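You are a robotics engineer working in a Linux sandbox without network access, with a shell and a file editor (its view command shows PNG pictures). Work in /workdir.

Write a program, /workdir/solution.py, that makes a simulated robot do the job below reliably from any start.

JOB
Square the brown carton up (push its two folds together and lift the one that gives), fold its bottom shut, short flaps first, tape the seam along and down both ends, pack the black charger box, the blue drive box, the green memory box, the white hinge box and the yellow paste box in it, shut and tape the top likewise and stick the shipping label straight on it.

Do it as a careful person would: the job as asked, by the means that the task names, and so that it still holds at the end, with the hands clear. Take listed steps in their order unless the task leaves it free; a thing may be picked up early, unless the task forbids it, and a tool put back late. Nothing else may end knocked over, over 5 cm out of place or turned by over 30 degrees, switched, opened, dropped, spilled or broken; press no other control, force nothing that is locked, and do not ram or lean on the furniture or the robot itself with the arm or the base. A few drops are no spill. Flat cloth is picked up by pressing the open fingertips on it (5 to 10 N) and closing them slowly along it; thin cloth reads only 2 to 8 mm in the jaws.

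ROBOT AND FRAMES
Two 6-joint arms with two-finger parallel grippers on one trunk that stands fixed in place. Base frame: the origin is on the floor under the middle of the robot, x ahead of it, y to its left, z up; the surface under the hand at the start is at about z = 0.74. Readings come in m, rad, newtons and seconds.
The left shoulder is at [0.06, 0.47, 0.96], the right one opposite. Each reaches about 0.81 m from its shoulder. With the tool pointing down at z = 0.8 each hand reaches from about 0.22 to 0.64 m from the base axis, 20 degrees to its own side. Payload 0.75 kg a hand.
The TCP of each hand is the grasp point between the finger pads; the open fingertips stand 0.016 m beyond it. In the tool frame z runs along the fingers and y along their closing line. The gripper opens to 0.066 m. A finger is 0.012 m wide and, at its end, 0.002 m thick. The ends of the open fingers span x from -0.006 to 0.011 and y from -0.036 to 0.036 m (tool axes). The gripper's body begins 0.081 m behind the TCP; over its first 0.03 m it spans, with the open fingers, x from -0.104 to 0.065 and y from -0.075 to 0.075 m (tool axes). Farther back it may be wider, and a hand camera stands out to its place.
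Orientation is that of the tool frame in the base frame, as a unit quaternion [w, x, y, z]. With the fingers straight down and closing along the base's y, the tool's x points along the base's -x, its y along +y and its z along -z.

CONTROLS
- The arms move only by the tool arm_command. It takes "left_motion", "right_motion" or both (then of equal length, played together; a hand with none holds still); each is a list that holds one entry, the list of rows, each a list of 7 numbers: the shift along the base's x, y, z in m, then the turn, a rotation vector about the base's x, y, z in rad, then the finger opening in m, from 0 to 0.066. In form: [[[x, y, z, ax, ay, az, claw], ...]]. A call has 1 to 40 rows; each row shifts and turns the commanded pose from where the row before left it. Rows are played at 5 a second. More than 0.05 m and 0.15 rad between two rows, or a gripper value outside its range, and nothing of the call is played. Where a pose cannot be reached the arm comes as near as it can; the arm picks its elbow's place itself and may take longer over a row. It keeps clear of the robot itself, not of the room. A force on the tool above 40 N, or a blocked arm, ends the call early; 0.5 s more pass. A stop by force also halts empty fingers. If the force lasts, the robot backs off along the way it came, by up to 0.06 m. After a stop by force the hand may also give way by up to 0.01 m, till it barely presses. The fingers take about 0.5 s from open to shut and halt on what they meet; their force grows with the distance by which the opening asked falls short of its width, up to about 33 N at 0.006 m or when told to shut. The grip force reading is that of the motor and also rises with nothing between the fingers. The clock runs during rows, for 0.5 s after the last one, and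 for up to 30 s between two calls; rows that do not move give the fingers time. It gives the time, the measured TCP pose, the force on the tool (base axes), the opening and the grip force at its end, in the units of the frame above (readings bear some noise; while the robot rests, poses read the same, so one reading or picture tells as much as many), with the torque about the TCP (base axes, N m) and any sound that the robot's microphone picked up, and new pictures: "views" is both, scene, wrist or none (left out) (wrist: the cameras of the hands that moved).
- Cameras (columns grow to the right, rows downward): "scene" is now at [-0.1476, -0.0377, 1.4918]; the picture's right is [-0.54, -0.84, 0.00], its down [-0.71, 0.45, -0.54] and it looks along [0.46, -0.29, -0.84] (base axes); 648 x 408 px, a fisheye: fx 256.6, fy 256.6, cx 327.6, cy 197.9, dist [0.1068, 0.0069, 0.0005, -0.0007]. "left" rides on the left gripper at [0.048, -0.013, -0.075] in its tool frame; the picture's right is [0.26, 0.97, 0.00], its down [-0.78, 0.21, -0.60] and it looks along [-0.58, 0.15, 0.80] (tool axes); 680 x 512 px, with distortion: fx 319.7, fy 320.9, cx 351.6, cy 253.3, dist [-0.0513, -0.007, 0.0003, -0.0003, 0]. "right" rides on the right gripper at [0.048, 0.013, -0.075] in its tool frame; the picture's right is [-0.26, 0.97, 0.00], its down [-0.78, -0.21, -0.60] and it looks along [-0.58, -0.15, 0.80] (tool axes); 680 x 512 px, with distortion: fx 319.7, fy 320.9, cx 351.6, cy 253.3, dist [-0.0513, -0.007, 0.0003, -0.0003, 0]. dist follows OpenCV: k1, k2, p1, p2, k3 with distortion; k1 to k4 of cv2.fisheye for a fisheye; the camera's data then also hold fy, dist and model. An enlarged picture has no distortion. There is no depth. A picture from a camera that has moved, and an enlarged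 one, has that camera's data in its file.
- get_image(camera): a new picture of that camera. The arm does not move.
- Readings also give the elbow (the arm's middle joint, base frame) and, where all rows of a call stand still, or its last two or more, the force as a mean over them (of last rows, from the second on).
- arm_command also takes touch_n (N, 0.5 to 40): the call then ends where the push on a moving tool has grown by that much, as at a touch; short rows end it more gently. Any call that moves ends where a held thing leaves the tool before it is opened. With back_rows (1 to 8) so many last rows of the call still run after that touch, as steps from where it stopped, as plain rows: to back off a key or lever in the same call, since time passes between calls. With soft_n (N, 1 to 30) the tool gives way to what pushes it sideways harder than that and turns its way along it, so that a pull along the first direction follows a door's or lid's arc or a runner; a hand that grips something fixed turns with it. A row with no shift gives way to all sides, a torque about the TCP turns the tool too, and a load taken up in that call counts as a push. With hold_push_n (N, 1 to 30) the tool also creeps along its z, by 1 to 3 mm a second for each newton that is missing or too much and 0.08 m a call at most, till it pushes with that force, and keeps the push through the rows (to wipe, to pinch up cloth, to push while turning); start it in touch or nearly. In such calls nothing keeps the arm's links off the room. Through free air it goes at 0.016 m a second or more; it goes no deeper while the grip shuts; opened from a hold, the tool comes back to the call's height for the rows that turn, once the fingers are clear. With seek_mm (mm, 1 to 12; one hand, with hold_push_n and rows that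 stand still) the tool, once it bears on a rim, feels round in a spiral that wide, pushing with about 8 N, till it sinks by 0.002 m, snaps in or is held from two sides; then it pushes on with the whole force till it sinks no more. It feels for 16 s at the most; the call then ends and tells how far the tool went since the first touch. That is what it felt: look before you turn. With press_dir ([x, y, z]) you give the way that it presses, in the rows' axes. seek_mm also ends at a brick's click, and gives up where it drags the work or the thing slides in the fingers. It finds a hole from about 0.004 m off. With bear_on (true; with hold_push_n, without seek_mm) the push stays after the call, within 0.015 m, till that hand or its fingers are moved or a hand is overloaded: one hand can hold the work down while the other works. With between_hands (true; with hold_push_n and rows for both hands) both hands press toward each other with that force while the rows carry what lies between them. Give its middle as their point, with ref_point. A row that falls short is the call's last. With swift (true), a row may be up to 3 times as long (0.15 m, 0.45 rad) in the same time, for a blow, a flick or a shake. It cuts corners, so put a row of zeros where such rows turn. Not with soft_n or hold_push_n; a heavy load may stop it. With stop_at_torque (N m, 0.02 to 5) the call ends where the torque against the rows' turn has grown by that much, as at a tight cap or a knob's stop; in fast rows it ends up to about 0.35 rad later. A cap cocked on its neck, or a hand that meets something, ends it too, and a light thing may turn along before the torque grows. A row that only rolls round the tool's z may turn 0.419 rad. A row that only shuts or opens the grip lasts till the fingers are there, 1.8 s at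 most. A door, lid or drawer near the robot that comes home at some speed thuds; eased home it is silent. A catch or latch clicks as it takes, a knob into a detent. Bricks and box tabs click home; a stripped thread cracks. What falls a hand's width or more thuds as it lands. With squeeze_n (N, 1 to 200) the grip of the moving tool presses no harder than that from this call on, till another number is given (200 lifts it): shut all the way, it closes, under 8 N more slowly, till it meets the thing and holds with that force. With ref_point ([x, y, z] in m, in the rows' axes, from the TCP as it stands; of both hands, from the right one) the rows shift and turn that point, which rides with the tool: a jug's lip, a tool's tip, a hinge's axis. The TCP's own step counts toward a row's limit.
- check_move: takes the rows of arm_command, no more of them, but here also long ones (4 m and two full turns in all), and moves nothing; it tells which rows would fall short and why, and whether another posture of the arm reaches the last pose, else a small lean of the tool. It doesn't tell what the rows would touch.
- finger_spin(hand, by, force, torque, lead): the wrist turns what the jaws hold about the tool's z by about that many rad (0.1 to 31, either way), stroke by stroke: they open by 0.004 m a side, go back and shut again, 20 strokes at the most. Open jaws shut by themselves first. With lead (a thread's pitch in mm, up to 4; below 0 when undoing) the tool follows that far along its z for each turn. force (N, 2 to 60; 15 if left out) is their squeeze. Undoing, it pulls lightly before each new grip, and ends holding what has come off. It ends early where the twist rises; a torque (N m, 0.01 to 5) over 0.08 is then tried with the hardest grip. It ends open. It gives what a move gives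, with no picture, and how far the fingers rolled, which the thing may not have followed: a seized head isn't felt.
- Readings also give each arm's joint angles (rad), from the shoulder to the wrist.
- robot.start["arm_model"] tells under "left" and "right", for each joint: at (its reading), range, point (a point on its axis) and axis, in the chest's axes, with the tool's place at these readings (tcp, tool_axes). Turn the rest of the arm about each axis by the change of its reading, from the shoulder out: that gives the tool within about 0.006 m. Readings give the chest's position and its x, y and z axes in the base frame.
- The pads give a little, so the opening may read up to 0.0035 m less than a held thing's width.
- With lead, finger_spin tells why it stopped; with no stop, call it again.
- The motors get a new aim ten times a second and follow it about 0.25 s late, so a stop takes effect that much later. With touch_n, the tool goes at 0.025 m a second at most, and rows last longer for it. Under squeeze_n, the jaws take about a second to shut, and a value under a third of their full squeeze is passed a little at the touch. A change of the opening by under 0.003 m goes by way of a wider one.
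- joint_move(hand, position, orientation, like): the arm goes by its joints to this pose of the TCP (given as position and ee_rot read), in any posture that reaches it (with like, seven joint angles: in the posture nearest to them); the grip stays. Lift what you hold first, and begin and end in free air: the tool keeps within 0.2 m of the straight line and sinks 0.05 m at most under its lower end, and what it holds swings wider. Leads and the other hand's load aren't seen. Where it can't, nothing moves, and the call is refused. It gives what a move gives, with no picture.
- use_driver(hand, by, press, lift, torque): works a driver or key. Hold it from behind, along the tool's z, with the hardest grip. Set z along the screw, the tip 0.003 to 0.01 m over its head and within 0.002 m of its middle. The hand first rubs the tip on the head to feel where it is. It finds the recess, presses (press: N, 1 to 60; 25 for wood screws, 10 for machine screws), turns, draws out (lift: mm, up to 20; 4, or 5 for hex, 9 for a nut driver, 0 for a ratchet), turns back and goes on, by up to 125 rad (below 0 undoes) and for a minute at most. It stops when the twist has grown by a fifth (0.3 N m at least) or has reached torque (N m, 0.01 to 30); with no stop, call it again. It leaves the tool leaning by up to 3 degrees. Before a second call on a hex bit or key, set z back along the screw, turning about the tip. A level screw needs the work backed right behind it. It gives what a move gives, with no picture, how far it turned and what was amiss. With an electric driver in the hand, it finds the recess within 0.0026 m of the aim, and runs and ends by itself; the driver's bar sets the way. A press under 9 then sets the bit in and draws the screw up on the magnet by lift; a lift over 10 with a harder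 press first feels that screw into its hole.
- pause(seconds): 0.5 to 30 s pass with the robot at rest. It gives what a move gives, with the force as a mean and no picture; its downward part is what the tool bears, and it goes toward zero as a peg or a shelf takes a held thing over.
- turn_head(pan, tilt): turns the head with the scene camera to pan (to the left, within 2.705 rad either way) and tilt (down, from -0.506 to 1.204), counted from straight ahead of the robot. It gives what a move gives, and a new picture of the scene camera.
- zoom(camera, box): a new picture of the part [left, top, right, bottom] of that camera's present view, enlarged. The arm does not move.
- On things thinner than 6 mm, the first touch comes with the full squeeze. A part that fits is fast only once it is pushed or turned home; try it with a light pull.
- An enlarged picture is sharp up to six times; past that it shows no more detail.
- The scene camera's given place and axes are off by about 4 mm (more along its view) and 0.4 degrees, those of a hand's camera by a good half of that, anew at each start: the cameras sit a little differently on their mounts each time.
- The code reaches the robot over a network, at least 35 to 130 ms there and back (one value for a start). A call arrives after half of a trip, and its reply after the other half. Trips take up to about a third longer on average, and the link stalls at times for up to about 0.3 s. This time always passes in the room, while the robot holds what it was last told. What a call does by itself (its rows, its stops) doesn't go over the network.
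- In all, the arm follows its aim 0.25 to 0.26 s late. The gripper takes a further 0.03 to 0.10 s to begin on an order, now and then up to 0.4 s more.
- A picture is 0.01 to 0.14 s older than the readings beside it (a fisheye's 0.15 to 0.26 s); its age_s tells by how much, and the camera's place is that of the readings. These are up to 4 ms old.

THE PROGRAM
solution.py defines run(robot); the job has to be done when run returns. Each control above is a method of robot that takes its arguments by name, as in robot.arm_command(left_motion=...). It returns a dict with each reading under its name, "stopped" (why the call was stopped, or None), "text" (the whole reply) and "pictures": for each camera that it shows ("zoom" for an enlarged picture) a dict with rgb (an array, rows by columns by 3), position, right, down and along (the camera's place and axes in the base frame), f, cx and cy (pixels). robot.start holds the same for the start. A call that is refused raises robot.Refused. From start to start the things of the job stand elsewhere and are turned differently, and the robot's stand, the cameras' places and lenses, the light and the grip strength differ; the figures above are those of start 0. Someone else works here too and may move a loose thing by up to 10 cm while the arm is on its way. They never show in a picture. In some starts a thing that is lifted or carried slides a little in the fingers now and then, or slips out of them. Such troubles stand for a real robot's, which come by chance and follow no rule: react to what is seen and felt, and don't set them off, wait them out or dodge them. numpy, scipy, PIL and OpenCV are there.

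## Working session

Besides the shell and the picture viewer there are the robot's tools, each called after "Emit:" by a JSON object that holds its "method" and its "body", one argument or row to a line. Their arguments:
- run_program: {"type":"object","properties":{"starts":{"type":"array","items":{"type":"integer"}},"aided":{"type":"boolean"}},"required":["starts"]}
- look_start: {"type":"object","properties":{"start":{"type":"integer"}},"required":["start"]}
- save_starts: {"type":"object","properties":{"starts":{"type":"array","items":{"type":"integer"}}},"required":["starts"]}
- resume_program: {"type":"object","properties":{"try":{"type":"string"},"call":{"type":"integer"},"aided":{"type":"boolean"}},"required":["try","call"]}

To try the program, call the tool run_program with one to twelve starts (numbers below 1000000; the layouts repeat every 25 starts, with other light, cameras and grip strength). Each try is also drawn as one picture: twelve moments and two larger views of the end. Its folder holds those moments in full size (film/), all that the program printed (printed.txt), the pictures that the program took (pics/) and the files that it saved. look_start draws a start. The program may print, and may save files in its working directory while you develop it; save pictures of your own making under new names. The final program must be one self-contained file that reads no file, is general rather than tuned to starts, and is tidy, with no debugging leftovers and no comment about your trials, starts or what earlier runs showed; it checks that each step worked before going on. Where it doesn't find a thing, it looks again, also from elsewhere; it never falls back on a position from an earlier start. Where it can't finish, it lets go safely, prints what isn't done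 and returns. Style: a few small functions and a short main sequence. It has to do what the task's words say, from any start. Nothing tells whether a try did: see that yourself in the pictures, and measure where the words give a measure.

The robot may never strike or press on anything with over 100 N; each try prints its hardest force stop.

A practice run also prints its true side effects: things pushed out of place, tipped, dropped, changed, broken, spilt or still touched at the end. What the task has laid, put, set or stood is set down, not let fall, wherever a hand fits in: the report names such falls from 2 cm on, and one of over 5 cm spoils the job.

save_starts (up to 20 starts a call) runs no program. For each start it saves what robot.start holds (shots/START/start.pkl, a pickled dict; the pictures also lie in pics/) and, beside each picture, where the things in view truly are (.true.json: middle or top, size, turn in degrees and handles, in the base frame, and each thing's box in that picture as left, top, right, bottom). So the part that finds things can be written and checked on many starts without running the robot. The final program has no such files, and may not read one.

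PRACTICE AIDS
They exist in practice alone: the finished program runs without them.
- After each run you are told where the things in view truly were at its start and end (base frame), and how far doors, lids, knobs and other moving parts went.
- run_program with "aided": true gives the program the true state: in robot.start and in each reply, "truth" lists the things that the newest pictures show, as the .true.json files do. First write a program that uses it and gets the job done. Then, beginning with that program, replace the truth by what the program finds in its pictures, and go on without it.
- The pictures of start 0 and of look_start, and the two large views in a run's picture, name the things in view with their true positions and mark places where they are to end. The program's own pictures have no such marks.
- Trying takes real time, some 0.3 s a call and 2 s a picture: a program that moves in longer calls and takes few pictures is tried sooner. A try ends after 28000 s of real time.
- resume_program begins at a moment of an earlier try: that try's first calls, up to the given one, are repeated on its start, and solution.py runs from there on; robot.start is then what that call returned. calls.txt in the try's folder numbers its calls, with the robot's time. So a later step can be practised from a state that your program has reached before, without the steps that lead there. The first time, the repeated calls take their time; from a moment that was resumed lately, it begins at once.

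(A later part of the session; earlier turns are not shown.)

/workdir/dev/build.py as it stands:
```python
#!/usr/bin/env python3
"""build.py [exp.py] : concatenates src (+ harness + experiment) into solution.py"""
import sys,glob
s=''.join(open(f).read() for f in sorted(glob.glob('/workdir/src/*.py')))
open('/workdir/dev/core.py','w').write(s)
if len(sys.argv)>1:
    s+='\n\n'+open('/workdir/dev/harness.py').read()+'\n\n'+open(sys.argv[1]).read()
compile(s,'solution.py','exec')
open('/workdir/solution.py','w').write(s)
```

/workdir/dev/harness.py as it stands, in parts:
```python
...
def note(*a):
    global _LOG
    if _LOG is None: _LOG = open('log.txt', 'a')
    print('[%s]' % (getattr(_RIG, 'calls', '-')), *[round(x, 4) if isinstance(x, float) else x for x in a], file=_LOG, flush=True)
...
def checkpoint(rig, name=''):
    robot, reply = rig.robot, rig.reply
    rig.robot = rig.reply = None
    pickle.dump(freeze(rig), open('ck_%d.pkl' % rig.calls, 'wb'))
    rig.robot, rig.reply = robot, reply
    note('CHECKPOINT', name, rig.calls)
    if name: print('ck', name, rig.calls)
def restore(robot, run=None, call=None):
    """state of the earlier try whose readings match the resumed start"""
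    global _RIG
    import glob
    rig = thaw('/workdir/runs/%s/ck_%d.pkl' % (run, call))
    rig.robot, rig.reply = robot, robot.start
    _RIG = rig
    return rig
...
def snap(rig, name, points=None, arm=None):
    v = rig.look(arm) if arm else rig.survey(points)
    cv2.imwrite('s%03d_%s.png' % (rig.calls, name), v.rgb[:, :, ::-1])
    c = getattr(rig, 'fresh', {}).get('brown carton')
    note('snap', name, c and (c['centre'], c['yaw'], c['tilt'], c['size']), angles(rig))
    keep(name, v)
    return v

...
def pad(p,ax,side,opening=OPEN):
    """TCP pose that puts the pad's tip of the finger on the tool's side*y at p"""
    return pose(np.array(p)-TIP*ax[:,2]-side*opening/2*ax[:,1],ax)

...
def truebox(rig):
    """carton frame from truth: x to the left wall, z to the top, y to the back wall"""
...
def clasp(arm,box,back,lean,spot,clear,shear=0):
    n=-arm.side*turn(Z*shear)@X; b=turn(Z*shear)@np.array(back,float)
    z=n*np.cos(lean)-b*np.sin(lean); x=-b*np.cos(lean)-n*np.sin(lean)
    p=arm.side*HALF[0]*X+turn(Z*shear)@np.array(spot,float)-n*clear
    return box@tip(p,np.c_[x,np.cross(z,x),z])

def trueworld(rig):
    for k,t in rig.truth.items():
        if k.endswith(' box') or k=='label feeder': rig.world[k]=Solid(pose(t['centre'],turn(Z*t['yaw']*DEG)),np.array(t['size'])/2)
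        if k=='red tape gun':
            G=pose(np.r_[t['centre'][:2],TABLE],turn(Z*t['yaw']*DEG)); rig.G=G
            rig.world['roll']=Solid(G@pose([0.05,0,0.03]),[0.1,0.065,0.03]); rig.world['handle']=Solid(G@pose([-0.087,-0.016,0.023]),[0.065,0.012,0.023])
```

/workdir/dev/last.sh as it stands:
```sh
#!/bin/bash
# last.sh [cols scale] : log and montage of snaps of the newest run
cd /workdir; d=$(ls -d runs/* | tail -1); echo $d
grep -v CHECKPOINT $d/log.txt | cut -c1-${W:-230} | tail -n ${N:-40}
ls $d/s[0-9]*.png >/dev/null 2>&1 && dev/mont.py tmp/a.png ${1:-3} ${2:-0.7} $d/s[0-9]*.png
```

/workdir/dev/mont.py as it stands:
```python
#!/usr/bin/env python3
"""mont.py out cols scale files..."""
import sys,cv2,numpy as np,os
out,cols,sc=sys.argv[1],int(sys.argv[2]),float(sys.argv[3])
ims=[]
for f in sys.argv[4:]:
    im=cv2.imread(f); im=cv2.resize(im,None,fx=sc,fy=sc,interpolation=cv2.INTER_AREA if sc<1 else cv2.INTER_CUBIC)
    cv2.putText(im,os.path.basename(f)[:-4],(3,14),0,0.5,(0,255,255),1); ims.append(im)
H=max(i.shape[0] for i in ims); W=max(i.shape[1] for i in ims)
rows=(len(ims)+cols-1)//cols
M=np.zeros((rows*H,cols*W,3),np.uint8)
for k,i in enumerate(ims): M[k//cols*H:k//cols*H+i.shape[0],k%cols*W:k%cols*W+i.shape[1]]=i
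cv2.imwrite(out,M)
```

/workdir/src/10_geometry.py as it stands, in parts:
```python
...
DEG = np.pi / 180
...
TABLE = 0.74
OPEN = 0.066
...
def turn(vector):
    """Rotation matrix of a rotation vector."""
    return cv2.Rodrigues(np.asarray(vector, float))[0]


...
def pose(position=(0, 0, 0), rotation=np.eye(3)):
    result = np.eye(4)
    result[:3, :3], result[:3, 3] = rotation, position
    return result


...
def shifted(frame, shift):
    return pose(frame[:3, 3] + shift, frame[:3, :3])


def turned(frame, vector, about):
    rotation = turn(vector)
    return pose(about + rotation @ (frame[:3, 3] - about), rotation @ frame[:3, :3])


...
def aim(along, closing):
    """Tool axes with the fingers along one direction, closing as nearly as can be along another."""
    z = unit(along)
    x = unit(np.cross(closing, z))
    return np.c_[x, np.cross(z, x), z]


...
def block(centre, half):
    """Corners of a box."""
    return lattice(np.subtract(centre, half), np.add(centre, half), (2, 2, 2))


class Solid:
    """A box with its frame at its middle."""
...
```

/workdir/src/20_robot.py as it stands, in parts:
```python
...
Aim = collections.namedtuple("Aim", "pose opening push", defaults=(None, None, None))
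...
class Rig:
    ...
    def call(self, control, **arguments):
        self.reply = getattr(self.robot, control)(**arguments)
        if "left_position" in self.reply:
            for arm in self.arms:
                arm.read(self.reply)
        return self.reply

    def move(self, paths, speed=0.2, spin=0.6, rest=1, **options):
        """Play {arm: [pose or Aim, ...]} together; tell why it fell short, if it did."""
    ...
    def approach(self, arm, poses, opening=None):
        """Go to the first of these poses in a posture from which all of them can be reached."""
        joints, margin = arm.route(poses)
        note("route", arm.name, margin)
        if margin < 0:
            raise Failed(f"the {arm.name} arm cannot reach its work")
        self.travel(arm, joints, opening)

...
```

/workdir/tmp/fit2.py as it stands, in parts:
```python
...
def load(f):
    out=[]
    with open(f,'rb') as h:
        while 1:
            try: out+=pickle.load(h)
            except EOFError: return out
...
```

View /workdir/start0/pics/000_scene.png

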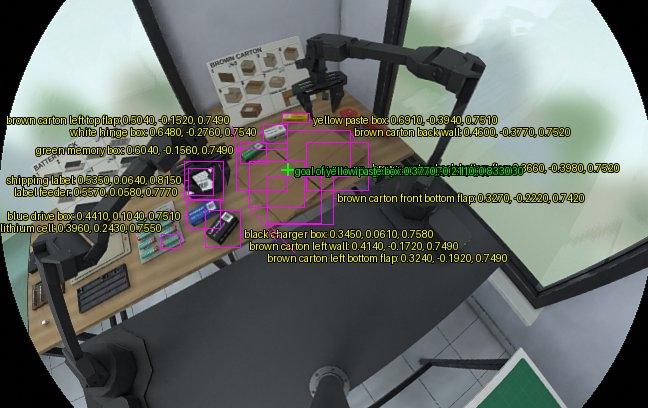

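View /workdir/tmp/layouts.png

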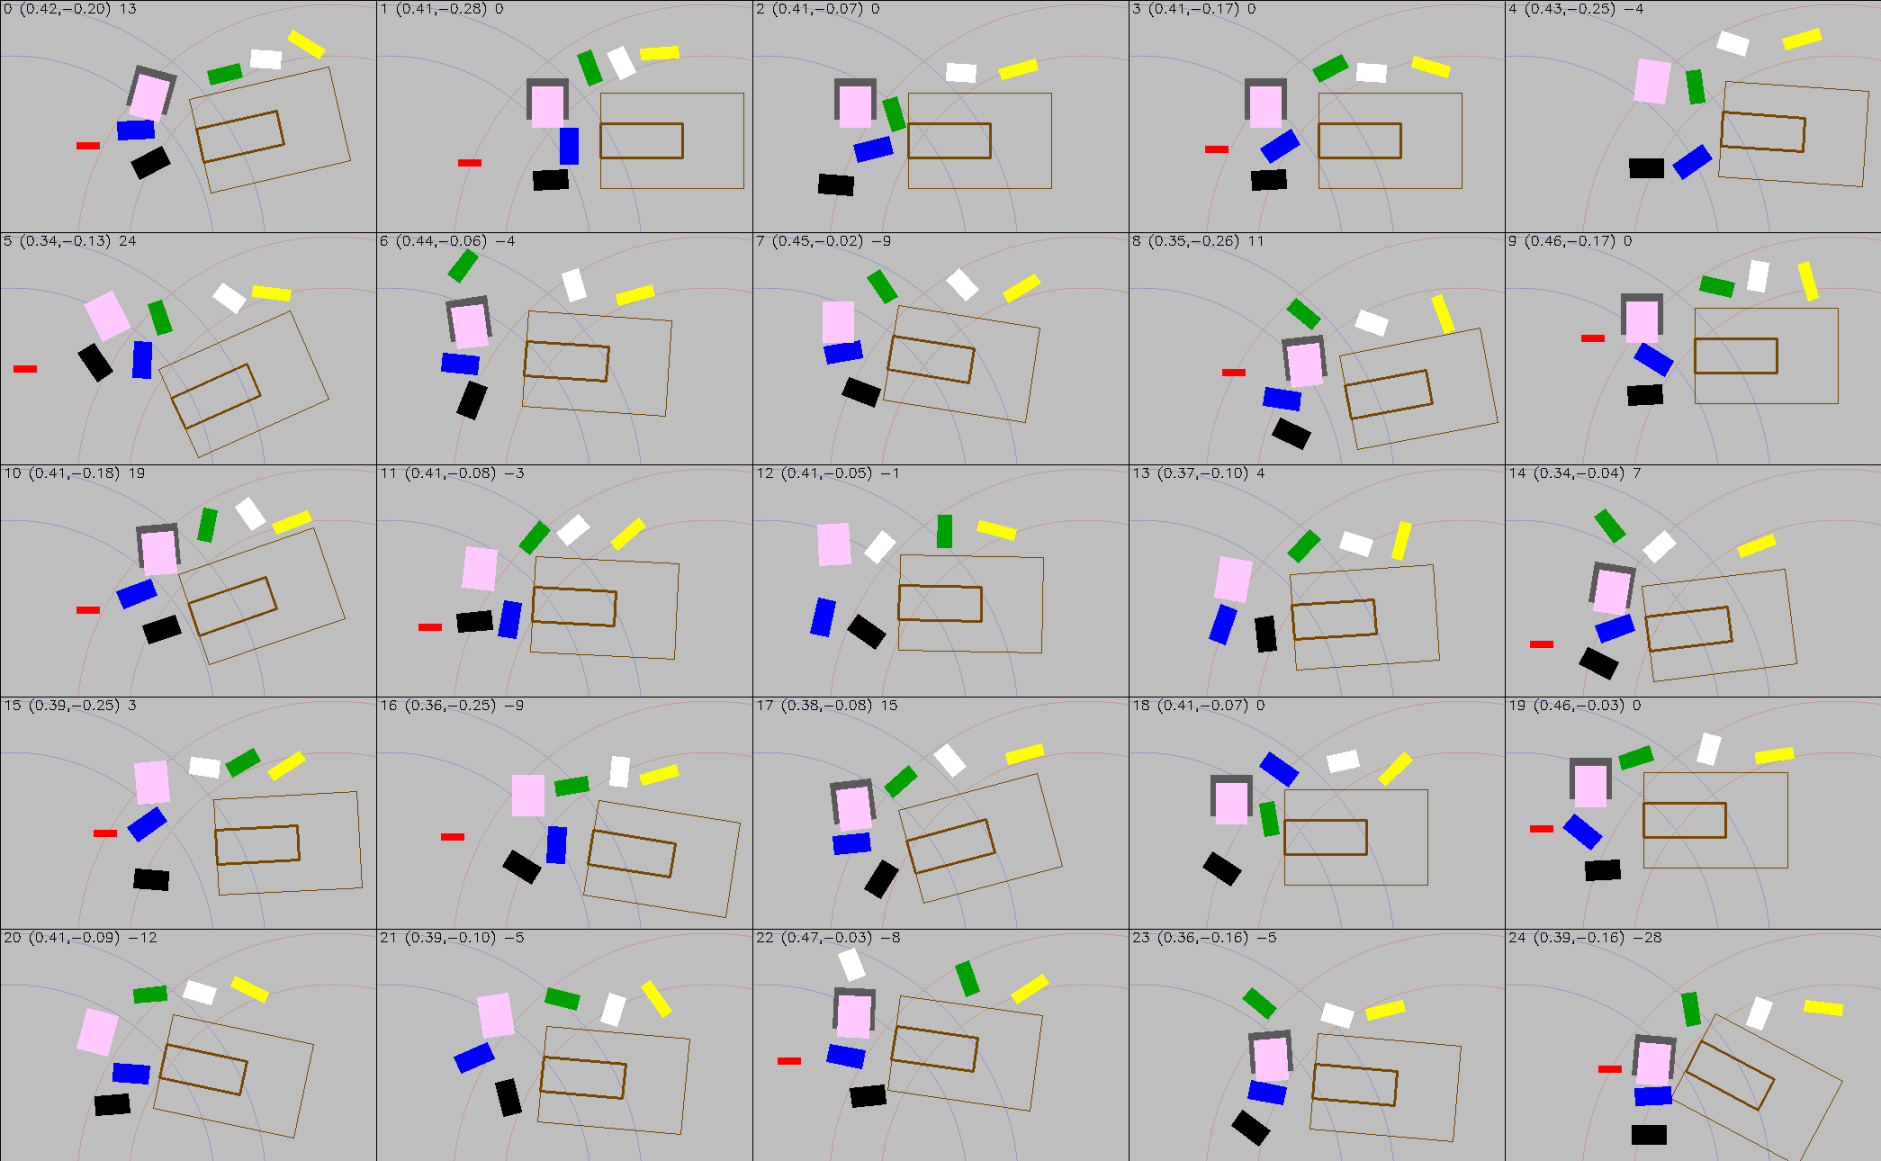

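```bash
cd /workdir; cut -c1-260 runs/030_start19/log.txt | tail -12; cut -c1-260 runs/030_start1/log.txt | tail -8; ls runs/030_start19; ls tmp | head -80
```

```text
[10] t14  L p[0.342 0.193 0.937] e[-1 -1 -1] r0.2 F[0 1 1] w65.8  R p[ 0.337 -0.175  1.074] e[-1  1  0] r0.3 F[-3 -4 -2] w66.1  
[13] t19  L p[0.375 0.046 1.01 ] e[-1  0  0] r0.2 F[-2  4 -2] w65.8 [0.9 0.3 1.4 0.1 1.  1.4] R p[ 0.468 -0.152  0.97 ] e[ 1 -1  1] r0.2 F[-4 -3  0] w66.1 [ 0.8  0.7  0.9 -0.5  1.7  0.2] 
[16] t24  L p[0.466 0.15  0.97 ] e[-1 -1  0] r0.2 F[-4  4 -1] w65.8 [ 0.8  0.7  0.9 -0.5  1.7  0.2] R p[ 0.375 -0.046  1.01 ] e[ 0  0 -1] r0.1 F[4 4 1] w66.1 [0.9 0.3 1.4 0.1 1.  1.4] 
[19] t28  L p[0.338 0.177 1.072] e[ 0  2 -1] r0.2 F[ 3 -4  2] w65.8 [ 1.1  0.1  1.6 -0.7  1.5 -1. ] R p[ 0.343 -0.194  0.937] e[ 0 -1 -1] r0.1 F[2 2 0] w66.1 [ 0.5 -0.1  2.3  1.1  0.6 -0.3] 
[22] t31  L p[0.367 0.29  0.96 ] e[-1 -1 -1] r0.3 F[ 2 -3  0] w65.8  R p[ 0.379 -0.392  0.961] e[-1  1  0] r0.3 F[ 0  0 -2] w66.1  
[25] t36  L p[0.327 0.178 1.038] e[ 1  1 -1] r0.3 F[ 1  0 -2] w65.8 [ 0.9 -0.2  2.  -0.3  0.8  0.7] R p[ 0.267 -0.405  1.06 ] e[-1  0  1] r0.3 F[3 0 2] w66.1 [-0.5 -0.5  2.3  0.8  1.6 -0.8] 
[28] t39  L p[0.344 0.498 1.115] e[-1  0 -1] r0.4 F[ 1  0 -2] w65.8  R p[ 0.345 -0.5    1.116] e[-1 -1  0] r0.2 F[-2 -1 -1] w66.1  
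[34] bundle 651 [ 39 147  44 169 155 191 115 188 150 231 133 171 126 174 183 146  65  47  61 101  67] 0.3473 [ 1.168  0.716 -0.518 -1.355  0.287 -0.553  0.045  0.214 -0.275 -0.531 -0.052  2.339  0.215  0.279  0.312  0.824  0.446  0.003 -1.524  0.396 -0.963  0.
  0.843  0.446 -0.861 -0.768 -0.891  0.02  -0.715  1.672] [0.023 0.086 0.052 0.007 0.008 0.084 0.255 0.243 0.258 0.121 0.11  0.165 0.128 0.599 0.801 0.021 0.068 0.038 0.006 0.006 0.084 0.199 0.217 0.203 0.151 0.127 0.171 0.117 0.602 0.8   0.498 0.551 0.199
 0.26  0.227 0.133]
[35] snap all ([0.46, -0.025, 0.742], -90.0, 0, [0.24, 0.101, 0.004]) {}
[35] CHECKPOINT cal 35
[22] t33  L p[0.368 0.291 0.962] e[-1  0  0] r0.2 F[ 2 -2  0] w66.3  R p[ 0.38  -0.393  0.963] e[ 0 -1  2] r0.4 F[ 0  0 -1] w65.7  
[25] t38  L p[0.328 0.178 1.039] e[ 1  1 -1] r0.1 F[ 0  2 -2] w66.3 [ 0.9 -0.2  2.  -0.3  0.8  0.7] R p[ 0.267 -0.405  1.059] e[-1  0  0] r0.2 F[2 0 1] w65.7 [-0.4 -0.5  2.3  0.8  1.6 -0.8] 
[28] t40  L p[0.344 0.5   1.118] e[-1  1  1] r0.2 F[ 0 -1 -2] w66.3  R p[ 0.346 -0.499  1.119] e[0 0 2] r0.2 F[-3 -1 -2] w65.7  
[34] bundle 620 [145 129 157 162 121  96 185  75  85 155 111 108 172 116 110 132  58  51  69  38  59] 0.2982 [-0.93  -0.086  0.426  0.872 -0.428  0.684  0.049  0.015  0.045  0.123  0.019  0.435 -0.017 -0.149 -0.219  0.65   0.293 -0.279 -0.44  -0.7   -0.247 -0.
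  0.61   0.534  0.639 -0.988  1.847 -0.868 -2.102  0.044] [0.022 0.06  0.031 0.005 0.007 0.084 0.203 0.192 0.208 0.123 0.094 0.168 0.12  0.604 0.8   0.021 0.079 0.042 0.006 0.007 0.084 0.268 0.246 0.277 0.126 0.088 0.177 0.117 0.6   0.801 0.408 0.596 0.203
 0.292 0.2   0.128]
[35] snap all ([0.41, -0.275, 0.742], -90.0, 0, [0.24, 0.101, 0.004]) {'bbf': 0, 'bw': 178, 'rbf': 0, 'btf': 0, 'fbf': 0}
[35] CHECKPOINT cal 35
034_calibration.pkl
035_all.pkl
calls.txt
ck_35.pkl
film
film.png
log.txt
pics
printed.txt
raw.pkl
s035_all.png
solution.py
a.png
all.png
b.png
fit2.py
fitk.py
fm.png
g.py
lay.py
layouts.png
s0.png
src_v0
```

```bash
cd /workdir; cat >> dev/harness.py <<'EOF'

def trueflat(rig):
    t=rig.truth['brown carton']; return pose(np.r_[t['centre'][:2],TABLE],turn(Z*(t['yaw']+90)*DEG))
def truths(rig,robot):
    rig.truth={**{t['name']:t for t in robot.start.get('truth',[])},**getattr(rig,'truth',{})}
EOF
cat > dev/e.py <<'EOF'
def run(robot):
    rig=restore(robot,'030_start19',35); L,R=rig.arms
    for t in json.load(open('/workdir/shots/19/pics/000_scene.true.json'))['things']: rig.truth.setdefault(t['name'],t)
    trueworld(rig); F=trueflat(rig)
    al=aim([0,-np.sin(36*DEG),-np.cos(36*DEG)],Y); ar=aim([0,np.sin(22*DEG),-np.cos(22*DEG)],Y)
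    x=0.0
    lp=lambda y,z:F@pad([x,y,z],al,1,0.004)
    rp=lambda y,z:F@pad([x,y,z],ar,-1,0.03)
    rig.approach(L,[lp(0.14,0.1),lp(0.132,0),lp(0.12,0)],0.004)
    rig.approach(R,[rp(-0.31,0.1),rp(-0.31,0),rp(-0.12,0.18),rp(0.0,0.12)],0.03)
    rig.move({L:[lp(0.132,0.012)],R:[rp(-0.308,0.012)]},rest=0)
    rig.move({L:[lp(0.132,-0.009)],R:[rp(-0.308,-0.009)]},speed=0.03,rest=3)
    zl=-0.009+L.pose[2,3]-L.goal[2,3]; zr=-0.009+R.pose[2,3]-R.goal[2,3]; note('table',zl,zr)
    rig.move({L:[lp(0.132,zl+0.0012)],R:[rp(-0.308,zr+0.009)]},speed=0.03,rest=3)
    W=F[:3,:3]
    def stage(th,rad,tan,share=1):
        a=th*DEG; r=np.array([0,-np.cos(a),np.sin(a)]); t=np.array([0,np.sin(a),np.cos(a)])
        c=np.array([0,-0.12,0.0027+zr])+0.18*r+np.interp(th,[2,30,90,135],[0,0,1,1])*(-0.0035*t-np.interp(th,[90,135],[0.008,0.014])*r)
        f=-rad*r+tan*t
        return Aim(lp(0.12,zl+0.0012),None,W@(-f[1]*share*Y)),Aim(rp(c[1],c[2]),None,W@f)
    def go(rows,**k):
        s=[stage(*r) for r in rows]; return rig.move({L:[a for a,b in s],R:[b for a,b in s]},**k)
    rig.move({L:[lp(0.12,zl+0.0012)],R:[rp(-0.30,zr+0.009)]},speed=0.03,rest=1)
    go([(2,16,0)],rest=2)
    go([(th,np.interp(th,[15,40],[16,12]),4*min(th/52,1)) for th in range(5,41,5)],speed=0.06,rest=2)
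    box=block([0.46,-0.06,0.82],[0.15,0.26,0.1])
    snap(rig,'a',box)
    go([(th,12,4*min(th/52,1),np.interp(th,[50,80],[1,0.3])) for th in range(45,81,5)],speed=0.08,rest=2)
    snap(rig,'b',box); checkpoint(rig,'80')
    rig.move({L:[Aim(lp(0.125,zl+0.004),None,0*X),lp(0.2,0.1),lp(0.27,0.22)]})
    snap(rig,'c',box)
    rig.move({R:[stage(th,np.interp(th,[90,135],[12,6]),4)[1] for th in range(85,136,5)]},speed=0.1,rest=2)
    snap(rig,'d',box); checkpoint(rig,'135')
    def back():
        rig.move({R:[stage(th,4,4*(th-85)/52)[1] for th in range(130,84,-5)]+[Aim(shifted(stage(80,0,0)[1].pose,[0,-0.03,0.02]),None,0*X)]},speed=0.12,rest=2)
        snap(rig,'e',box)
    back()
import json
EOF
dev/build.py dev/e.py
```

```text
(no output)
```

Emit:
{"method": "resume_program", "body": {
  "try": "030_start19",
  "call": 35,
  "aided": true
}}

```text
start 19: the program ran to its end; ended at 81 s after 17 calls; force stops 0; side effects: none; picture: runs/031_start19/film.png
truly, at the start (base frame, m): brown carton middle [0.46, -0.025, 0.742], turned -90.0 degrees; black charger box middle [0.313, 0.214, 0.758], turned -87.0 degrees; brown carton inside top [0.415, -0.025, 0.833], turned -90.0 degrees; blue drive box middle [0.425, 0.274, 0.751], turned 50.0 degrees; green memory box middle [0.642, 0.118, 0.749], turned -72.0 degrees; white hinge box middle [0.668, -0.095, 0.754], turned 164.0 degrees; yellow paste box middle [0.648, -0.287, 0.751], turned -82.0 degrees; shipping label middle [0.558, 0.25, 0.815], turned -90.0 degrees; brown carton back bottom flap middle [0.364, -0.205, 0.752], turned to 0.0 degrees (shut 90.0, open 0.0); label feeder middle [0.581, 0.25, 0.777], turned -90.0 degrees; brown carton back wall middle [0.46, -0.205,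 0.752], turned to 178.0 degrees (shut 90.0, open 0.0); brown carton front bottom flap middle [0.364, -0.025, 0.742], turned to 0.0 degrees (shut 90.0, open 0.0); brown carton left bottom flap middle [0.368, 0.005, 0.749], turned to 0.0 degrees (shut 90.0, open 0.0); lithium cell middle [0.396, 0.393, 0.755], turned 90.0 degrees; lithium cell middle [0.434, 0.393, 0.755], turned -90.0 degrees; brown carton left wall middle [0.46, 0.005, 0.749], turned to 2.0 degrees (shut 90.0, open 0.0)
truly, at the end (base frame, m): brown carton middle [0.462, -0.053, 0.742], turned -90.0 degrees; black charger box middle [0.313, 0.214, 0.758], turned -87.0 degrees; brown carton inside top [0.417, -0.053, 0.833], turned -90.0 degrees; blue drive box middle [0.425, 0.274, 0.751], turned 50.0 degrees; green memory box middle [0.642, 0.118, 0.749], turned -72.0 degrees; white hinge box middle [0.668, -0.095, 0.754], turned 164.0 degrees; yellow paste box middle [0.648, -0.287, 0.751], turned -82.0 degrees; shipping label middle [0.558, 0.25, 0.815], turned -90.0 degrees; brown carton back wall middle [0.462, -0.103, 0.918], turned to 106.3 degrees (shut 90.0, open 0.0); brown carton right wall middle [0.463, -0.2, 0.83], turned to 73.7 degrees (shut 90.0, open 0.0); brown carton back top flap middle [0.559, -0.103, 0.918], turned to 0.0 degrees (shut 90.0, open 0.0); brown carton back bottom flap middle [0.366, -0.104, 0.918], turned to 0.0 degrees (shut 90.0, open 0.0); brown carton right top flap middle [0.555, -0.199, 0.829], turned to -0.0 degrees (shut 90.0, open 0.0); brown carton right bottom flap middle [0.371, -0.201, 0.829], turned to -0.0 degrees (shut 90.0, open 0.0); label feeder middle [0.581, 0.25, 0.777], turned -90.0 degrees; brown carton left wall middle [0.461, 0.044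, 0.831], turned to 73.7 degrees (shut 90.0, open 0.0)
truly, parts that move: brown carton back bottom flap turns from 90 (shut) to 0 (open) degrees: 0 at the start, 0 to 0 on the way, 0 at the end; brown carton back wall turns from 90 (shut) to 0 (open) degrees: 178 at the start, 45 to 178 on the way, 106.3 at the end; brown carton front bottom flap turns from 90 (shut) to 0 (open) degrees: 0 at the start, 0 to 0.1 on the way, 0.1 at the end; brown carton left bottom flap turns from 90 (shut) to 0 (open) degrees: 0 at the start, 0 to 0 on the way, 0 at the end; brown carton left wall turns from 90 (shut) to 0 (open) degrees: 2 at the start, 2 to 135 on the way, 73.7 at the end; brown carton back top flap turns from 90 (shut) to 0 (open) degrees: 0 at the start, 0 to 0 on the way, 0 at the end; brown carton front top flap turns from 90 (shut) to 0 (open) degrees: 0 at the start, 0 to 0.1 on the way, 0.1 at the end; brown carton left top flap turns from 90 (shut) to 0 (open) degrees: 0 at the start, 0 to 0 on the way, 0 at the end
ck 80 46
ck 135 50
```

```bash
cd /workdir; dev/last.sh 3 0.6
```

```text
runs/031_start19
[35] route left 0.291
[35] way left 0 0.0563 0.025 [0.49  0.549 1.603 0.853 0.794 0.045]
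[36] t53  L p[0.46  0.123 0.854] e[0 0 0] r0.4 F[-3  2  0] w4.9  
[36] route right 0.1509
[36] way right 0 0.0542 0.025 [ 0.147  0.35   1.829  0.554  0.921 -0.062]
[37] t55  R p[ 0.46  -0.329  0.861] e[ 0 -2  0] r0.3 F[ 1 -1  2] w29.8  
[38] t56  L p[0.461 0.117 0.766] e[1 2 0] r0.2 F[-4  2  1] w4.9  R p[ 0.459 -0.325  0.772] e[-1  0  0] r0.2 F[1 0 1] w29.8  
[39] t59  L p[0.462 0.115 0.752] e[2 1 7] r0.4 F[-7  8 11] w4.9  R p[ 0.458 -0.325  0.757] e[-2  1  6] r0.5 F[-9 -4 16] w29.6  
[39] table -0.0023 -0.0032
[40] t60  L p[0.461 0.116 0.753] e[1 2 0] r0.2 F[ 4 -2 -3] w4.8  R p[ 0.459 -0.324  0.766] e[-1  1  0] r0.3 F[ 3  0 -3] w30.0  
[41] t62  L p[0.463 0.107 0.754] e[3 4 1] r0.4 F[-3  4  3] w4.8  R p[ 0.459 -0.321  0.766] e[-1 -4  0] r0.2 F[-2 -2  1] w30.2  
[42] t64  L p[0.463 0.106 0.754] e[3 3 1] r0.2 F[ 1 20  7] w2.9  R p[ 0.459 -0.318  0.767] e[-1 -2  1] r0.8 F[ -4 -18   3] w32.5  
[43] t68  L p[0.463 0.106 0.754] e[3 3 1] r0.8 F[-2 17  6] w3.3 [ 0.5  0.8  1.6  1.   0.7 -0.2] R p[ 0.459 -0.279  0.878] e[-1 -4  3] r0.7 F[  0 -14   7] w31.3 [0.3 0.3 1.8 0.5 0.9 0.1] 
[44] snap a ([0.46, -0.027, 0.742], -90.0, 0, [0.24, 0.101, 0.004]) {'lw': 40, 'bw': 139, 'ltf': 0, 'lbf': 0, 'rbf': 0, 'btf': 0, 'bbf': 0, 'ftf': 0}
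[45] t71  L p[0.464 0.108 0.752] e[ 4  5 -1] r0.4 F[-2  7  5] w4.0  R p[ 0.461 -0.165  0.94 ] e[ 1  5 10] r1.6 F[ 0 -4 12] w29.9  
[46] snap b ([0.461, -0.027, 0.742], -90.0, 0, [0.24, 0.101, 0.004]) {'lw': 83, 'rw': 83, 'bw': 96, 'ltf': 0, 'lbf': 0, 'btf': 0, 'rbf': 0, 'bbf': 0}
[47] t74  L p[0.46  0.253 0.975] e[0 1 1] r0.2 F[ 0 -1 -2] w5.0  
[48] snap c ([0.46, -0.027, 0.742], -90.0, 0, [0.24, 0.101, 0.004]) {'rw': 83, 'bw': 96, 'btf': 0, 'rbf': 0, 'bbf': 0, 'lw': 83, 'lbf': 0}
[49] t77  R p[ 0.468 -0.029  0.891] e[ 8 -7 11] r1.3 F[-7 -8 12] w30.0  
[50] snap d ([0.462, -0.041, 0.742], -90.0, 0, [0.24, 0.101, 0.004]) {'rw': 135, 'bw': 45, 'rtf': 0, 'btf': 0, 'rbf': 0, 'bbf': 0, 'ftf': 0, 'fbf': 0}
[51] t81  R p[ 0.461 -0.202  0.95 ] e[ 1 -2  0] r0.3 F[5 2 0] w30.0  
[52] snap e ([0.462, -0.053, 0.742], -90.0, 0, [0.24, 0.101, 0.004]) {'bw': 106, 'rw': 73, 'btf': 0, 'bbf': 0, 'rtf': 0, 'rbf': 0, 'lw': 73}
```

View /workdir/tmp/a.png

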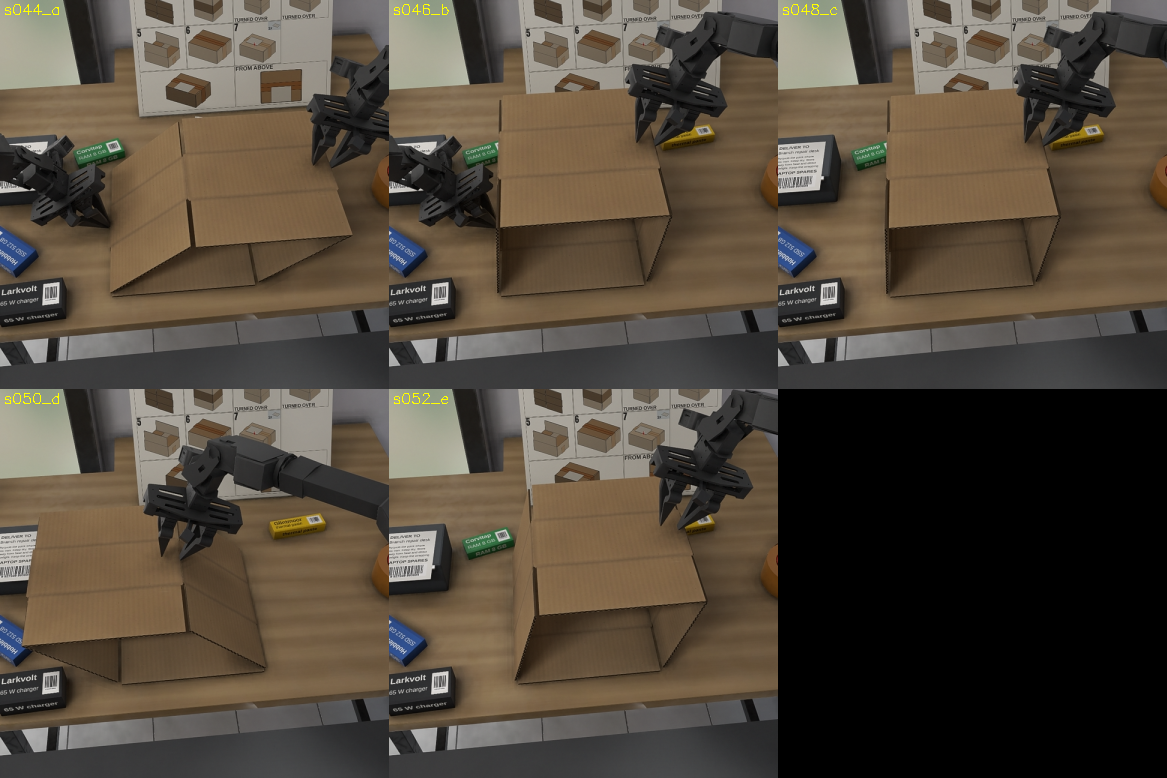

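```bash
cd /workdir
cat > dev/e.py <<'EOF'
def run(robot):
    rig=restore(robot,'031_start19',50); L,R=rig.arms
    ar=aim([0,np.sin(22*DEG),-np.cos(22*DEG)],Y); zr=-0.003
    box=block([0.46,-0.06,0.82],[0.15,0.26,0.1])
    def stage(th,rad,tan,out=0):
        F=trueflat(rig)
        a=th*DEG; r=np.array([0,-np.cos(a),np.sin(a)]); t=np.array([0,np.sin(a),np.cos(a)])
        c=np.array([0,-0.12,0.0027+zr])+0.18*r+np.interp(th,[2,30,90,135],[0,0,1,1])*(-0.0035*t-np.interp(th,[90,135],[0.002,0.007])*r)+out*np.array([0,-0.7,0.7])
        return Aim(F@pad(c,ar,-1,0.03),None,F[:3,:3]@(-rad*r+tan*t))
    def back():
        rig.move({R:[stage(th,4,3*(th-85)/52) for th in range(130,84,-5)]+[stage(80,0,0,0.025)]},speed=0.12,rest=2)
        snap(rig,'e',box); note([t['now'] for k,t in rig.fresh.items() if 'right wall' in k])
    def fold(f):
        a=int(rig.fresh['brown carton right wall']['now'])
        rig.move({R:[stage(a,0,0),stage(a,8,0)]+[stage(th,8,3*min(1,(th-a)/50)) for th in np.linspace(a,135,10)]+[stage(135,f,f)]},speed=0.1,rest=2)
        snap(rig,'d',box)
    rig.call('pause',seconds=8); back()
    rig.call('pause',seconds=15); snap(rig,'e',box)
    fold(4); back()
    fold(12); back()
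    fold(4); rig.call('pause',seconds=20); back()
    rig.call('pause',seconds=15); snap(rig,'e',box); checkpoint(rig,'sq')
EOF
dev/build.py dev/e.py
```

```text
(no output)
```

Emit:
{"method": "resume_program", "body": {
  "try": "031_start19",
  "call": 50,
  "aided": true
}}

```text
start 19: the program ran to its end; ended at 167 s after 20 calls; force stops 0; side effects: none; picture: runs/032_start19/film.png
truly, at the start (base frame, m): brown carton middle [0.46, -0.025, 0.742], turned -90.0 degrees; black charger box middle [0.313, 0.214, 0.758], turned -87.0 degrees; brown carton inside top [0.415, -0.025, 0.833], turned -90.0 degrees; blue drive box middle [0.425, 0.274, 0.751], turned 50.0 degrees; green memory box middle [0.642, 0.118, 0.749], turned -72.0 degrees; white hinge box middle [0.668, -0.095, 0.754], turned 164.0 degrees; yellow paste box middle [0.648, -0.287, 0.751], turned -82.0 degrees; shipping label middle [0.558, 0.25, 0.815], turned -90.0 degrees; brown carton back bottom flap middle [0.364, -0.205, 0.752], turned to 0.0 degrees (shut 90.0, open 0.0); label feeder middle [0.581, 0.25, 0.777], turned -90.0 degrees; brown carton back wall middle [0.46, -0.205, 0.752], turned to 178.0 degrees (shut 90.0, open 0.0); brown carton front bottom flap middle [0.364, -0.025, 0.742], turned to 0.0 degrees (shut 90.0, open 0.0); brown carton left bottom flap middle [0.368, 0.005, 0.749], turned to 0.0 degrees (shut 90.0, open 0.0); lithium cell middle [0.396, 0.393, 0.755], turned 90.0 degrees; lithium cell middle [0.434, 0.393, 0.755], turned -90.0 degrees; brown carton left wall middle [0.46, 0.005, 0.749], turned to 2.0 degrees (shut 90.0, open 0.0)
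truly, at the end (base frame, m): brown carton middle [0.464, -0.055, 0.742], turned -91.0 degrees; black charger box middle [0.313, 0.214, 0.758], turned -87.0 degrees; blue drive box middle [0.425, 0.274, 0.751], turned 50.0 degrees; green memory box middle [0.642, 0.118, 0.749], turned -72.0 degrees; white hinge box middle [0.668, -0.095, 0.754], turned 164.0 degrees; yellow paste box middle [0.648, -0.287, 0.751], turned -82.0 degrees; shipping label middle [0.558, 0.25, 0.815], turned -90.0 degrees; brown carton right wall middle [0.462, -0.177, 0.834], turned to 89.7 degrees (shut 90.0, open 0.0); brown carton right top flap middle [0.555, -0.178, 0.833], turned to 0.0 degrees (shut 90.0, open 0.0); brown carton back wall middle [0.464, -0.055, 0.925], turned to 90.3 degrees (shut 90.0, open 0.0); brown carton right bottom flap middle [0.37, -0.176, 0.833], turned to 0.0 degrees (shut 90.0, open 0.0); brown carton back top flap middle [0.56, -0.056, 0.925], turned to 0.0 degrees (shut 90.0, open 0.0); brown carton back bottom flap middle [0.367, -0.054, 0.925], turned to 0.0 degrees (shut 90.0, open 0.0); label feeder middle [0.581, 0.25, 0.777], turned -90.0 degrees; brown carton left wall middle [0.465, 0.067, 0.834], turned to 89.7 degrees (shut 90.0, open 0.0); brown carton left bottom flap middle [0.373, 0.068, 0.834], turned to -0.0 degrees (shut 90.0, open 0.0)
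truly, parts that move: brown carton back bottom flap turns from 90 (shut) to 0 (open) degrees: 0 at the start, 0 to 0 on the way, 0 at the end; brown carton back wall turns from 90 (shut) to 0 (open) degrees: 178 at the start, 45 to 178 on the way, 90.3 at the end; brown carton front bottom flap turns from 90 (shut) to 0 (open) degrees: 0 at the start, 0 to 0.1 on the way, 0.1 at the end; brown carton left bottom flap turns from 90 (shut) to 0 (open) degrees: 0 at the start, 0 to 0 on the way, -0 at the end; brown carton left wall turns from 90 (shut) to 0 (open) degrees: 2 at the start, 2 to 135 on the way, 89.7 at the end; brown carton left top flap turns from 90 (shut) to 0 (open) degrees: 0 at the start, 0 to 0 on the way, 0 at the end; brown carton front top flap turns from 90 (shut) to 0 (open) degrees: 0 at the start, 0 to 0.1 on the way, 0.1 at the end; brown carton right wall turns from 90 (shut) to 0 (open) degrees: 2 at the start, 2 to 135 on the way, 89.7 at the end
ck sq 70
```

```bash
cd /workdir; W=150 dev/last.sh 3 0.6
```

```text
runs/032_start19
[51] t85  L p[0.461 0.254 0.978] e[1 2 4] r0.5 F[ 1  0 -1] w4.8 [0.2 0.2 1.7 0.7 1.1 0. ] R p[ 0.469 -0.029  0.891] e[ 9 -7 11] r1.2 F[-4 -6 12] w29.8
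[52] t89  R p[ 0.461 -0.206  0.952] e[ 0 -1 -1] r0.4 F[4 2 0] w29.9 [0.4 0.3 1.5 0.5 1.1 0.4] 
[53] snap e ([0.462, -0.058, 0.742], -91.0, 0, [0.24, 0.101, 0.004]) {'rw': 87, 'bw': 92, 'rtf': 0, 'rbf': 0, 'btf': 0, 'bbf': 0, 'lw': 87}
[53] [87.1]
[54] t105  L p[0.462 0.255 0.98 ] e[2 2 6] r0.9 F[1 0 0] w4.8 [0.2 0.2 1.7 0.7 1.1 0. ] R p[ 0.46  -0.206  0.953] e[-1 -2  0] r0.4 F[ 3  1 -1] w29.9 [
[55] snap e ([0.462, -0.058, 0.742], -91.0, 0, [0.24, 0.101, 0.004]) {'rw': 87, 'bw': 92, 'rtf': 0, 'rbf': 0, 'btf': 0, 'bbf': 0, 'lw': 87}
[56] t109  R p[ 0.465 -0.056  0.882] e[ 3 -6 -3] r0.7 F[-5 -6  1] w30.1 [0.7 0.7 1.1 0.4 1.  0.7] 
[57] snap d ([0.464, -0.055, 0.742], -90.0, 0, [0.24, 0.101, 0.004]) {'rw': 135, 'bw': 45, 'rtf': 0, 'rbf': 0, 'btf': 0, 'bbf': 0, 'ftf': 0, 'fbf': 0}
[58] t113  R p[ 0.464 -0.22   0.952] e[ 0 -1 -1] r0.1 F[5 2 0] w30.0  
[59] snap e ([0.463, -0.056, 0.742], -91.0, 0, [0.24, 0.101, 0.004]) {'rw': 92, 'rtf': 0, 'rbf': 0, 'bw': 87, 'btf': 0, 'bbf': 0, 'lw': 92}
[59] [92.3]
[60] t118  R p[ 0.469 -0.058  0.881] e[  5 -10  -4] r1.0 F[-2 -5 10] w30.0 [0.7 0.7 1.1 0.4 1.  0.7] 
[61] snap d ([0.467, -0.057, 0.742], -90.0, 0, [0.24, 0.101, 0.004]) {'rw': 135, 'bw': 45, 'rtf': 0, 'rbf': 0, 'btf': 0, 'bbf': 0, 'ftf': 0, 'fbf': 0}
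[62] t122  R p[ 0.467 -0.221  0.952] e[ 0 -1 -1] r0.2 F[5 2 1] w30.0 [0.4 0.3 1.5 0.5 1.1 0.3] 
[63] snap e ([0.464, -0.058, 0.742], -90.0, 0, [0.24, 0.101, 0.004]) {'rw': 93, 'rtf': 0, 'rbf': 0, 'bw': 86, 'btf': 0, 'bbf': 0, 'lw': 93}
[63] [93.2]
[64] t127  R p[ 0.468 -0.057  0.882] e[ 4 -7 -3] r0.8 F[-3 -5  2] w29.9 [0.7 0.7 1.1 0.4 1.1 0.6] 
[65] snap d ([0.465, -0.056, 0.742], -90.0, 0, [0.24, 0.101, 0.004]) {'rw': 135, 'bw': 45, 'rtf': 0, 'rbf': 0, 'btf': 0, 'bbf': 0, 'ftf': 0, 'fbf': 0}
[66] t148  L p[0.462 0.255 0.982] e[2 2 8] r1.1 F[ 1 -1  0] w4.8 [0.2 0.2 1.7 0.7 1.1 0. ] R p[ 0.467 -0.054  0.882] e[ 3 -4 -3] r0.6 F[-2 -3  3] w29.
[67] t152  R p[ 0.466 -0.217  0.952] e[ 1  1 -1] r0.4 F[5 2 0] w29.9  
[68] snap e ([0.464, -0.055, 0.742], -91.0, 0, [0.24, 0.101, 0.004]) {'rw': 89, 'rtf': 0, 'bw': 90, 'rbf': 0, 'btf': 0, 'bbf': 0, 'lw': 89}
[68] [89.7]
[69] t167  L p[0.462 0.255 0.983] e[2 2 9] r1.0 F[0 0 0] w4.8 [0.2 0.2 1.7 0.7 1.1 0. ] R p[ 0.465 -0.218  0.952] e[0 0 0] r0.4 F[3 1 0] w29.9 [0.4 0.
[70] snap e ([0.464, -0.055, 0.742], -91.0, 0, [0.24, 0.101, 0.004]) {'rw': 89, 'rtf': 0, 'bw': 90, 'rbf': 0, 'btf': 0, 'bbf': 0, 'lw': 89}
```

```bash
cd /workdir
cat > dev/e.py <<'EOF'
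def run(robot):
    rig=restore(robot,'032_start19',70); L,R=rig.arms
    B,a=truebox(rig)
    rig.world['carton']=Solid(B,[0.1235,0.0935,0.141])
    spot=[0,0.025,0]
    hold=lambda arm,box,clear: clasp(arm,box,-Z,25*DEG,spot,clear)
    up=shifted(B,[0,0,0.115]); 
    seq=[up]+[turned(up,Y*k*DEG,up[:3,3]) for k in range(15,91,15)]
    end=pose([0.43,-0.1,TABLE+0.1415],seq[-1][:3,:3]); seq+=[shifted(end,0.04*Z),end]
    for arm in rig.arms:
        rig.approach(arm,[shifted(hold(arm,B,0.04),0.04*Z),hold(arm,B,0)]+[hold(arm,b,0) for b in seq],OPEN)
    rig.move({arm:[hold(arm,B,0.02)] for arm in rig.arms})
    box=block([0.46,-0.06,0.86],[0.15,0.26,0.14])
    push=lambda arm,b,f:-arm.side*f*b[:3,0]
    rig.move({arm:[Aim(hold(arm,B,0),None,push(arm,B,2)),Aim(push=push(arm,B,7))] for arm in rig.arms},speed=0.04,rest=2)
    snap(rig,'a',box)
    rig.move({arm:[Aim(hold(arm,b,0),None,push(arm,b,7)) for b in seq[:4]] for arm in rig.arms},speed=0.12)
    snap(rig,'b',box)
    rig.move({arm:[Aim(hold(arm,b,0),None,push(arm,b,7)) for b in seq[4:-1]] for arm in rig.arms},speed=0.12)
    snap(rig,'c',box); truebox(rig)
    rig.move({arm:[hold(arm,end,0)] for arm in rig.arms},speed=0.05)
    snap(rig,'d',box); truebox(rig)
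    rig.move({arm:[Aim(push=0*X),hold(arm,end,0.03)] for arm in rig.arms},speed=0.08)
    snap(rig,'e',box); truebox(rig)
    checkpoint(rig,'stood')
EOF
dev/build.py dev/e.py
```

```text
(no output)
```

Emit:
{"method": "resume_program", "body": {
  "try": "032_start19",
  "call": 70,
  "aided": true
}}

```text
start 19: the program ran to its end; ended at 196 s after 13 calls; force stops 0; side effects: none; picture: runs/033_start19/film.png
truly, at the start (base frame, m): brown carton middle [0.46, -0.025, 0.742], turned -90.0 degrees; black charger box middle [0.313, 0.214, 0.758], turned -87.0 degrees; brown carton inside top [0.415, -0.025, 0.833], turned -90.0 degrees; blue drive box middle [0.425, 0.274, 0.751], turned 50.0 degrees; green memory box middle [0.642, 0.118, 0.749], turned -72.0 degrees; white hinge box middle [0.668, -0.095, 0.754], turned 164.0 degrees; yellow paste box middle [0.648, -0.287, 0.751], turned -82.0 degrees; shipping label middle [0.558, 0.25, 0.815], turned -90.0 degrees; brown carton back bottom flap middle [0.364, -0.205, 0.752], turned to 0.0 degrees (shut 90.0, open 0.0); label feeder middle [0.581, 0.25, 0.777], turned -90.0 degrees; brown carton back wall middle [0.46, -0.205, 0.752], turned to 178.0 degrees (shut 90.0, open 0.0); brown carton front bottom flap middle [0.364, -0.025, 0.742], turned to 0.0 degrees (shut 90.0, open 0.0); brown carton left bottom flap middle [0.368, 0.005, 0.749], turned to 0.0 degrees (shut 90.0, open 0.0); lithium cell middle [0.396, 0.393, 0.755], turned 90.0 degrees; lithium cell middle [0.434, 0.393, 0.755], turned -90.0 degrees; brown carton left wall middle [0.46, 0.005, 0.749], turned to 2.0 degrees (shut 90.0, open 0.0)
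truly, at the end (base frame, m): brown carton middle [0.339, -0.098, 0.881], turned -91.0 degrees; black charger box middle [0.313, 0.214, 0.758], turned -87.0 degrees; brown carton inside top [0.431, -0.099, 0.926], turned -91.0 degrees; blue drive box middle [0.425, 0.274, 0.751], turned 50.0 degrees; green memory box middle [0.642, 0.118, 0.749], turned -72.0 degrees; white hinge box middle [0.668, -0.095, 0.754], turned 164.0 degrees; yellow paste box middle [0.648, -0.287, 0.751], turned -82.0 degrees; shipping label middle [0.558, 0.25, 0.815], turned -90.0 degrees; brown carton left wall middle [0.433, 0.025, 0.881], turned to 91.5 degrees (shut 90.0, open 0.0); brown carton right wall middle [0.429, -0.219, 0.881], turned to 91.5 degrees (shut 90.0, open 0.0); brown carton right bottom flap middle [0.429, -0.219, 0.974], turned to 0.0 degrees (shut 90.0, open 0.0); brown carton left bottom flap middle [0.433, 0.025, 0.974], turned to -0.0 degrees (shut 90.0, open 0.0); brown carton left top flap middle [0.433, 0.025, 0.789], turned to -0.0 degrees (shut 90.0, open 0.0); brown carton right top flap middle [0.429, -0.219, 0.789], turned to 0.0 degrees (shut 90.0, open 0.0); brown carton back wall middle [0.523, -0.096, 0.881], turned to 88.5 degrees (shut 90.0, open 0.0); brown carton back bottom flap middle [0.523, -0.096, 0.978], turned to 0.0 degrees (shut 90.0, open 0.0)
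truly, parts that move: brown carton back bottom flap turns from 90 (shut) to 0 (open) degrees: 0 at the start, 0 to 0 on the way, 0 at the end; brown carton back wall turns from 90 (shut) to 0 (open) degrees: 178 at the start, 45 to 178 on the way, 88.5 at the end; brown carton front bottom flap turns from 90 (shut) to 0 (open) degrees: 0 at the start, 0 to 0.1 on the way, 0.1 at the end; brown carton left bottom flap turns from 90 (shut) to 0 (open) degrees: 0 at the start, 0 to 0 on the way, -0 at the end; brown carton left wall turns from 90 (shut) to 0 (open) degrees: 2 at the start, 2 to 135 on the way, 91.5 at the end; brown carton right wall turns from 90 (shut) to 0 (open) degrees: 135 at the start, 87.5 to 135 on the way, 91.5 at the end; brown carton right top flap turns from 90 (shut) to 0 (open) degrees: -0 at the start, -0 to -0 on the way, 0 at the end; brown carton back top flap turns from 90 (shut) to 0 (open) degrees: 0 at the start, 0 to 0 on the way, 0 at the end
ck stood 83
```

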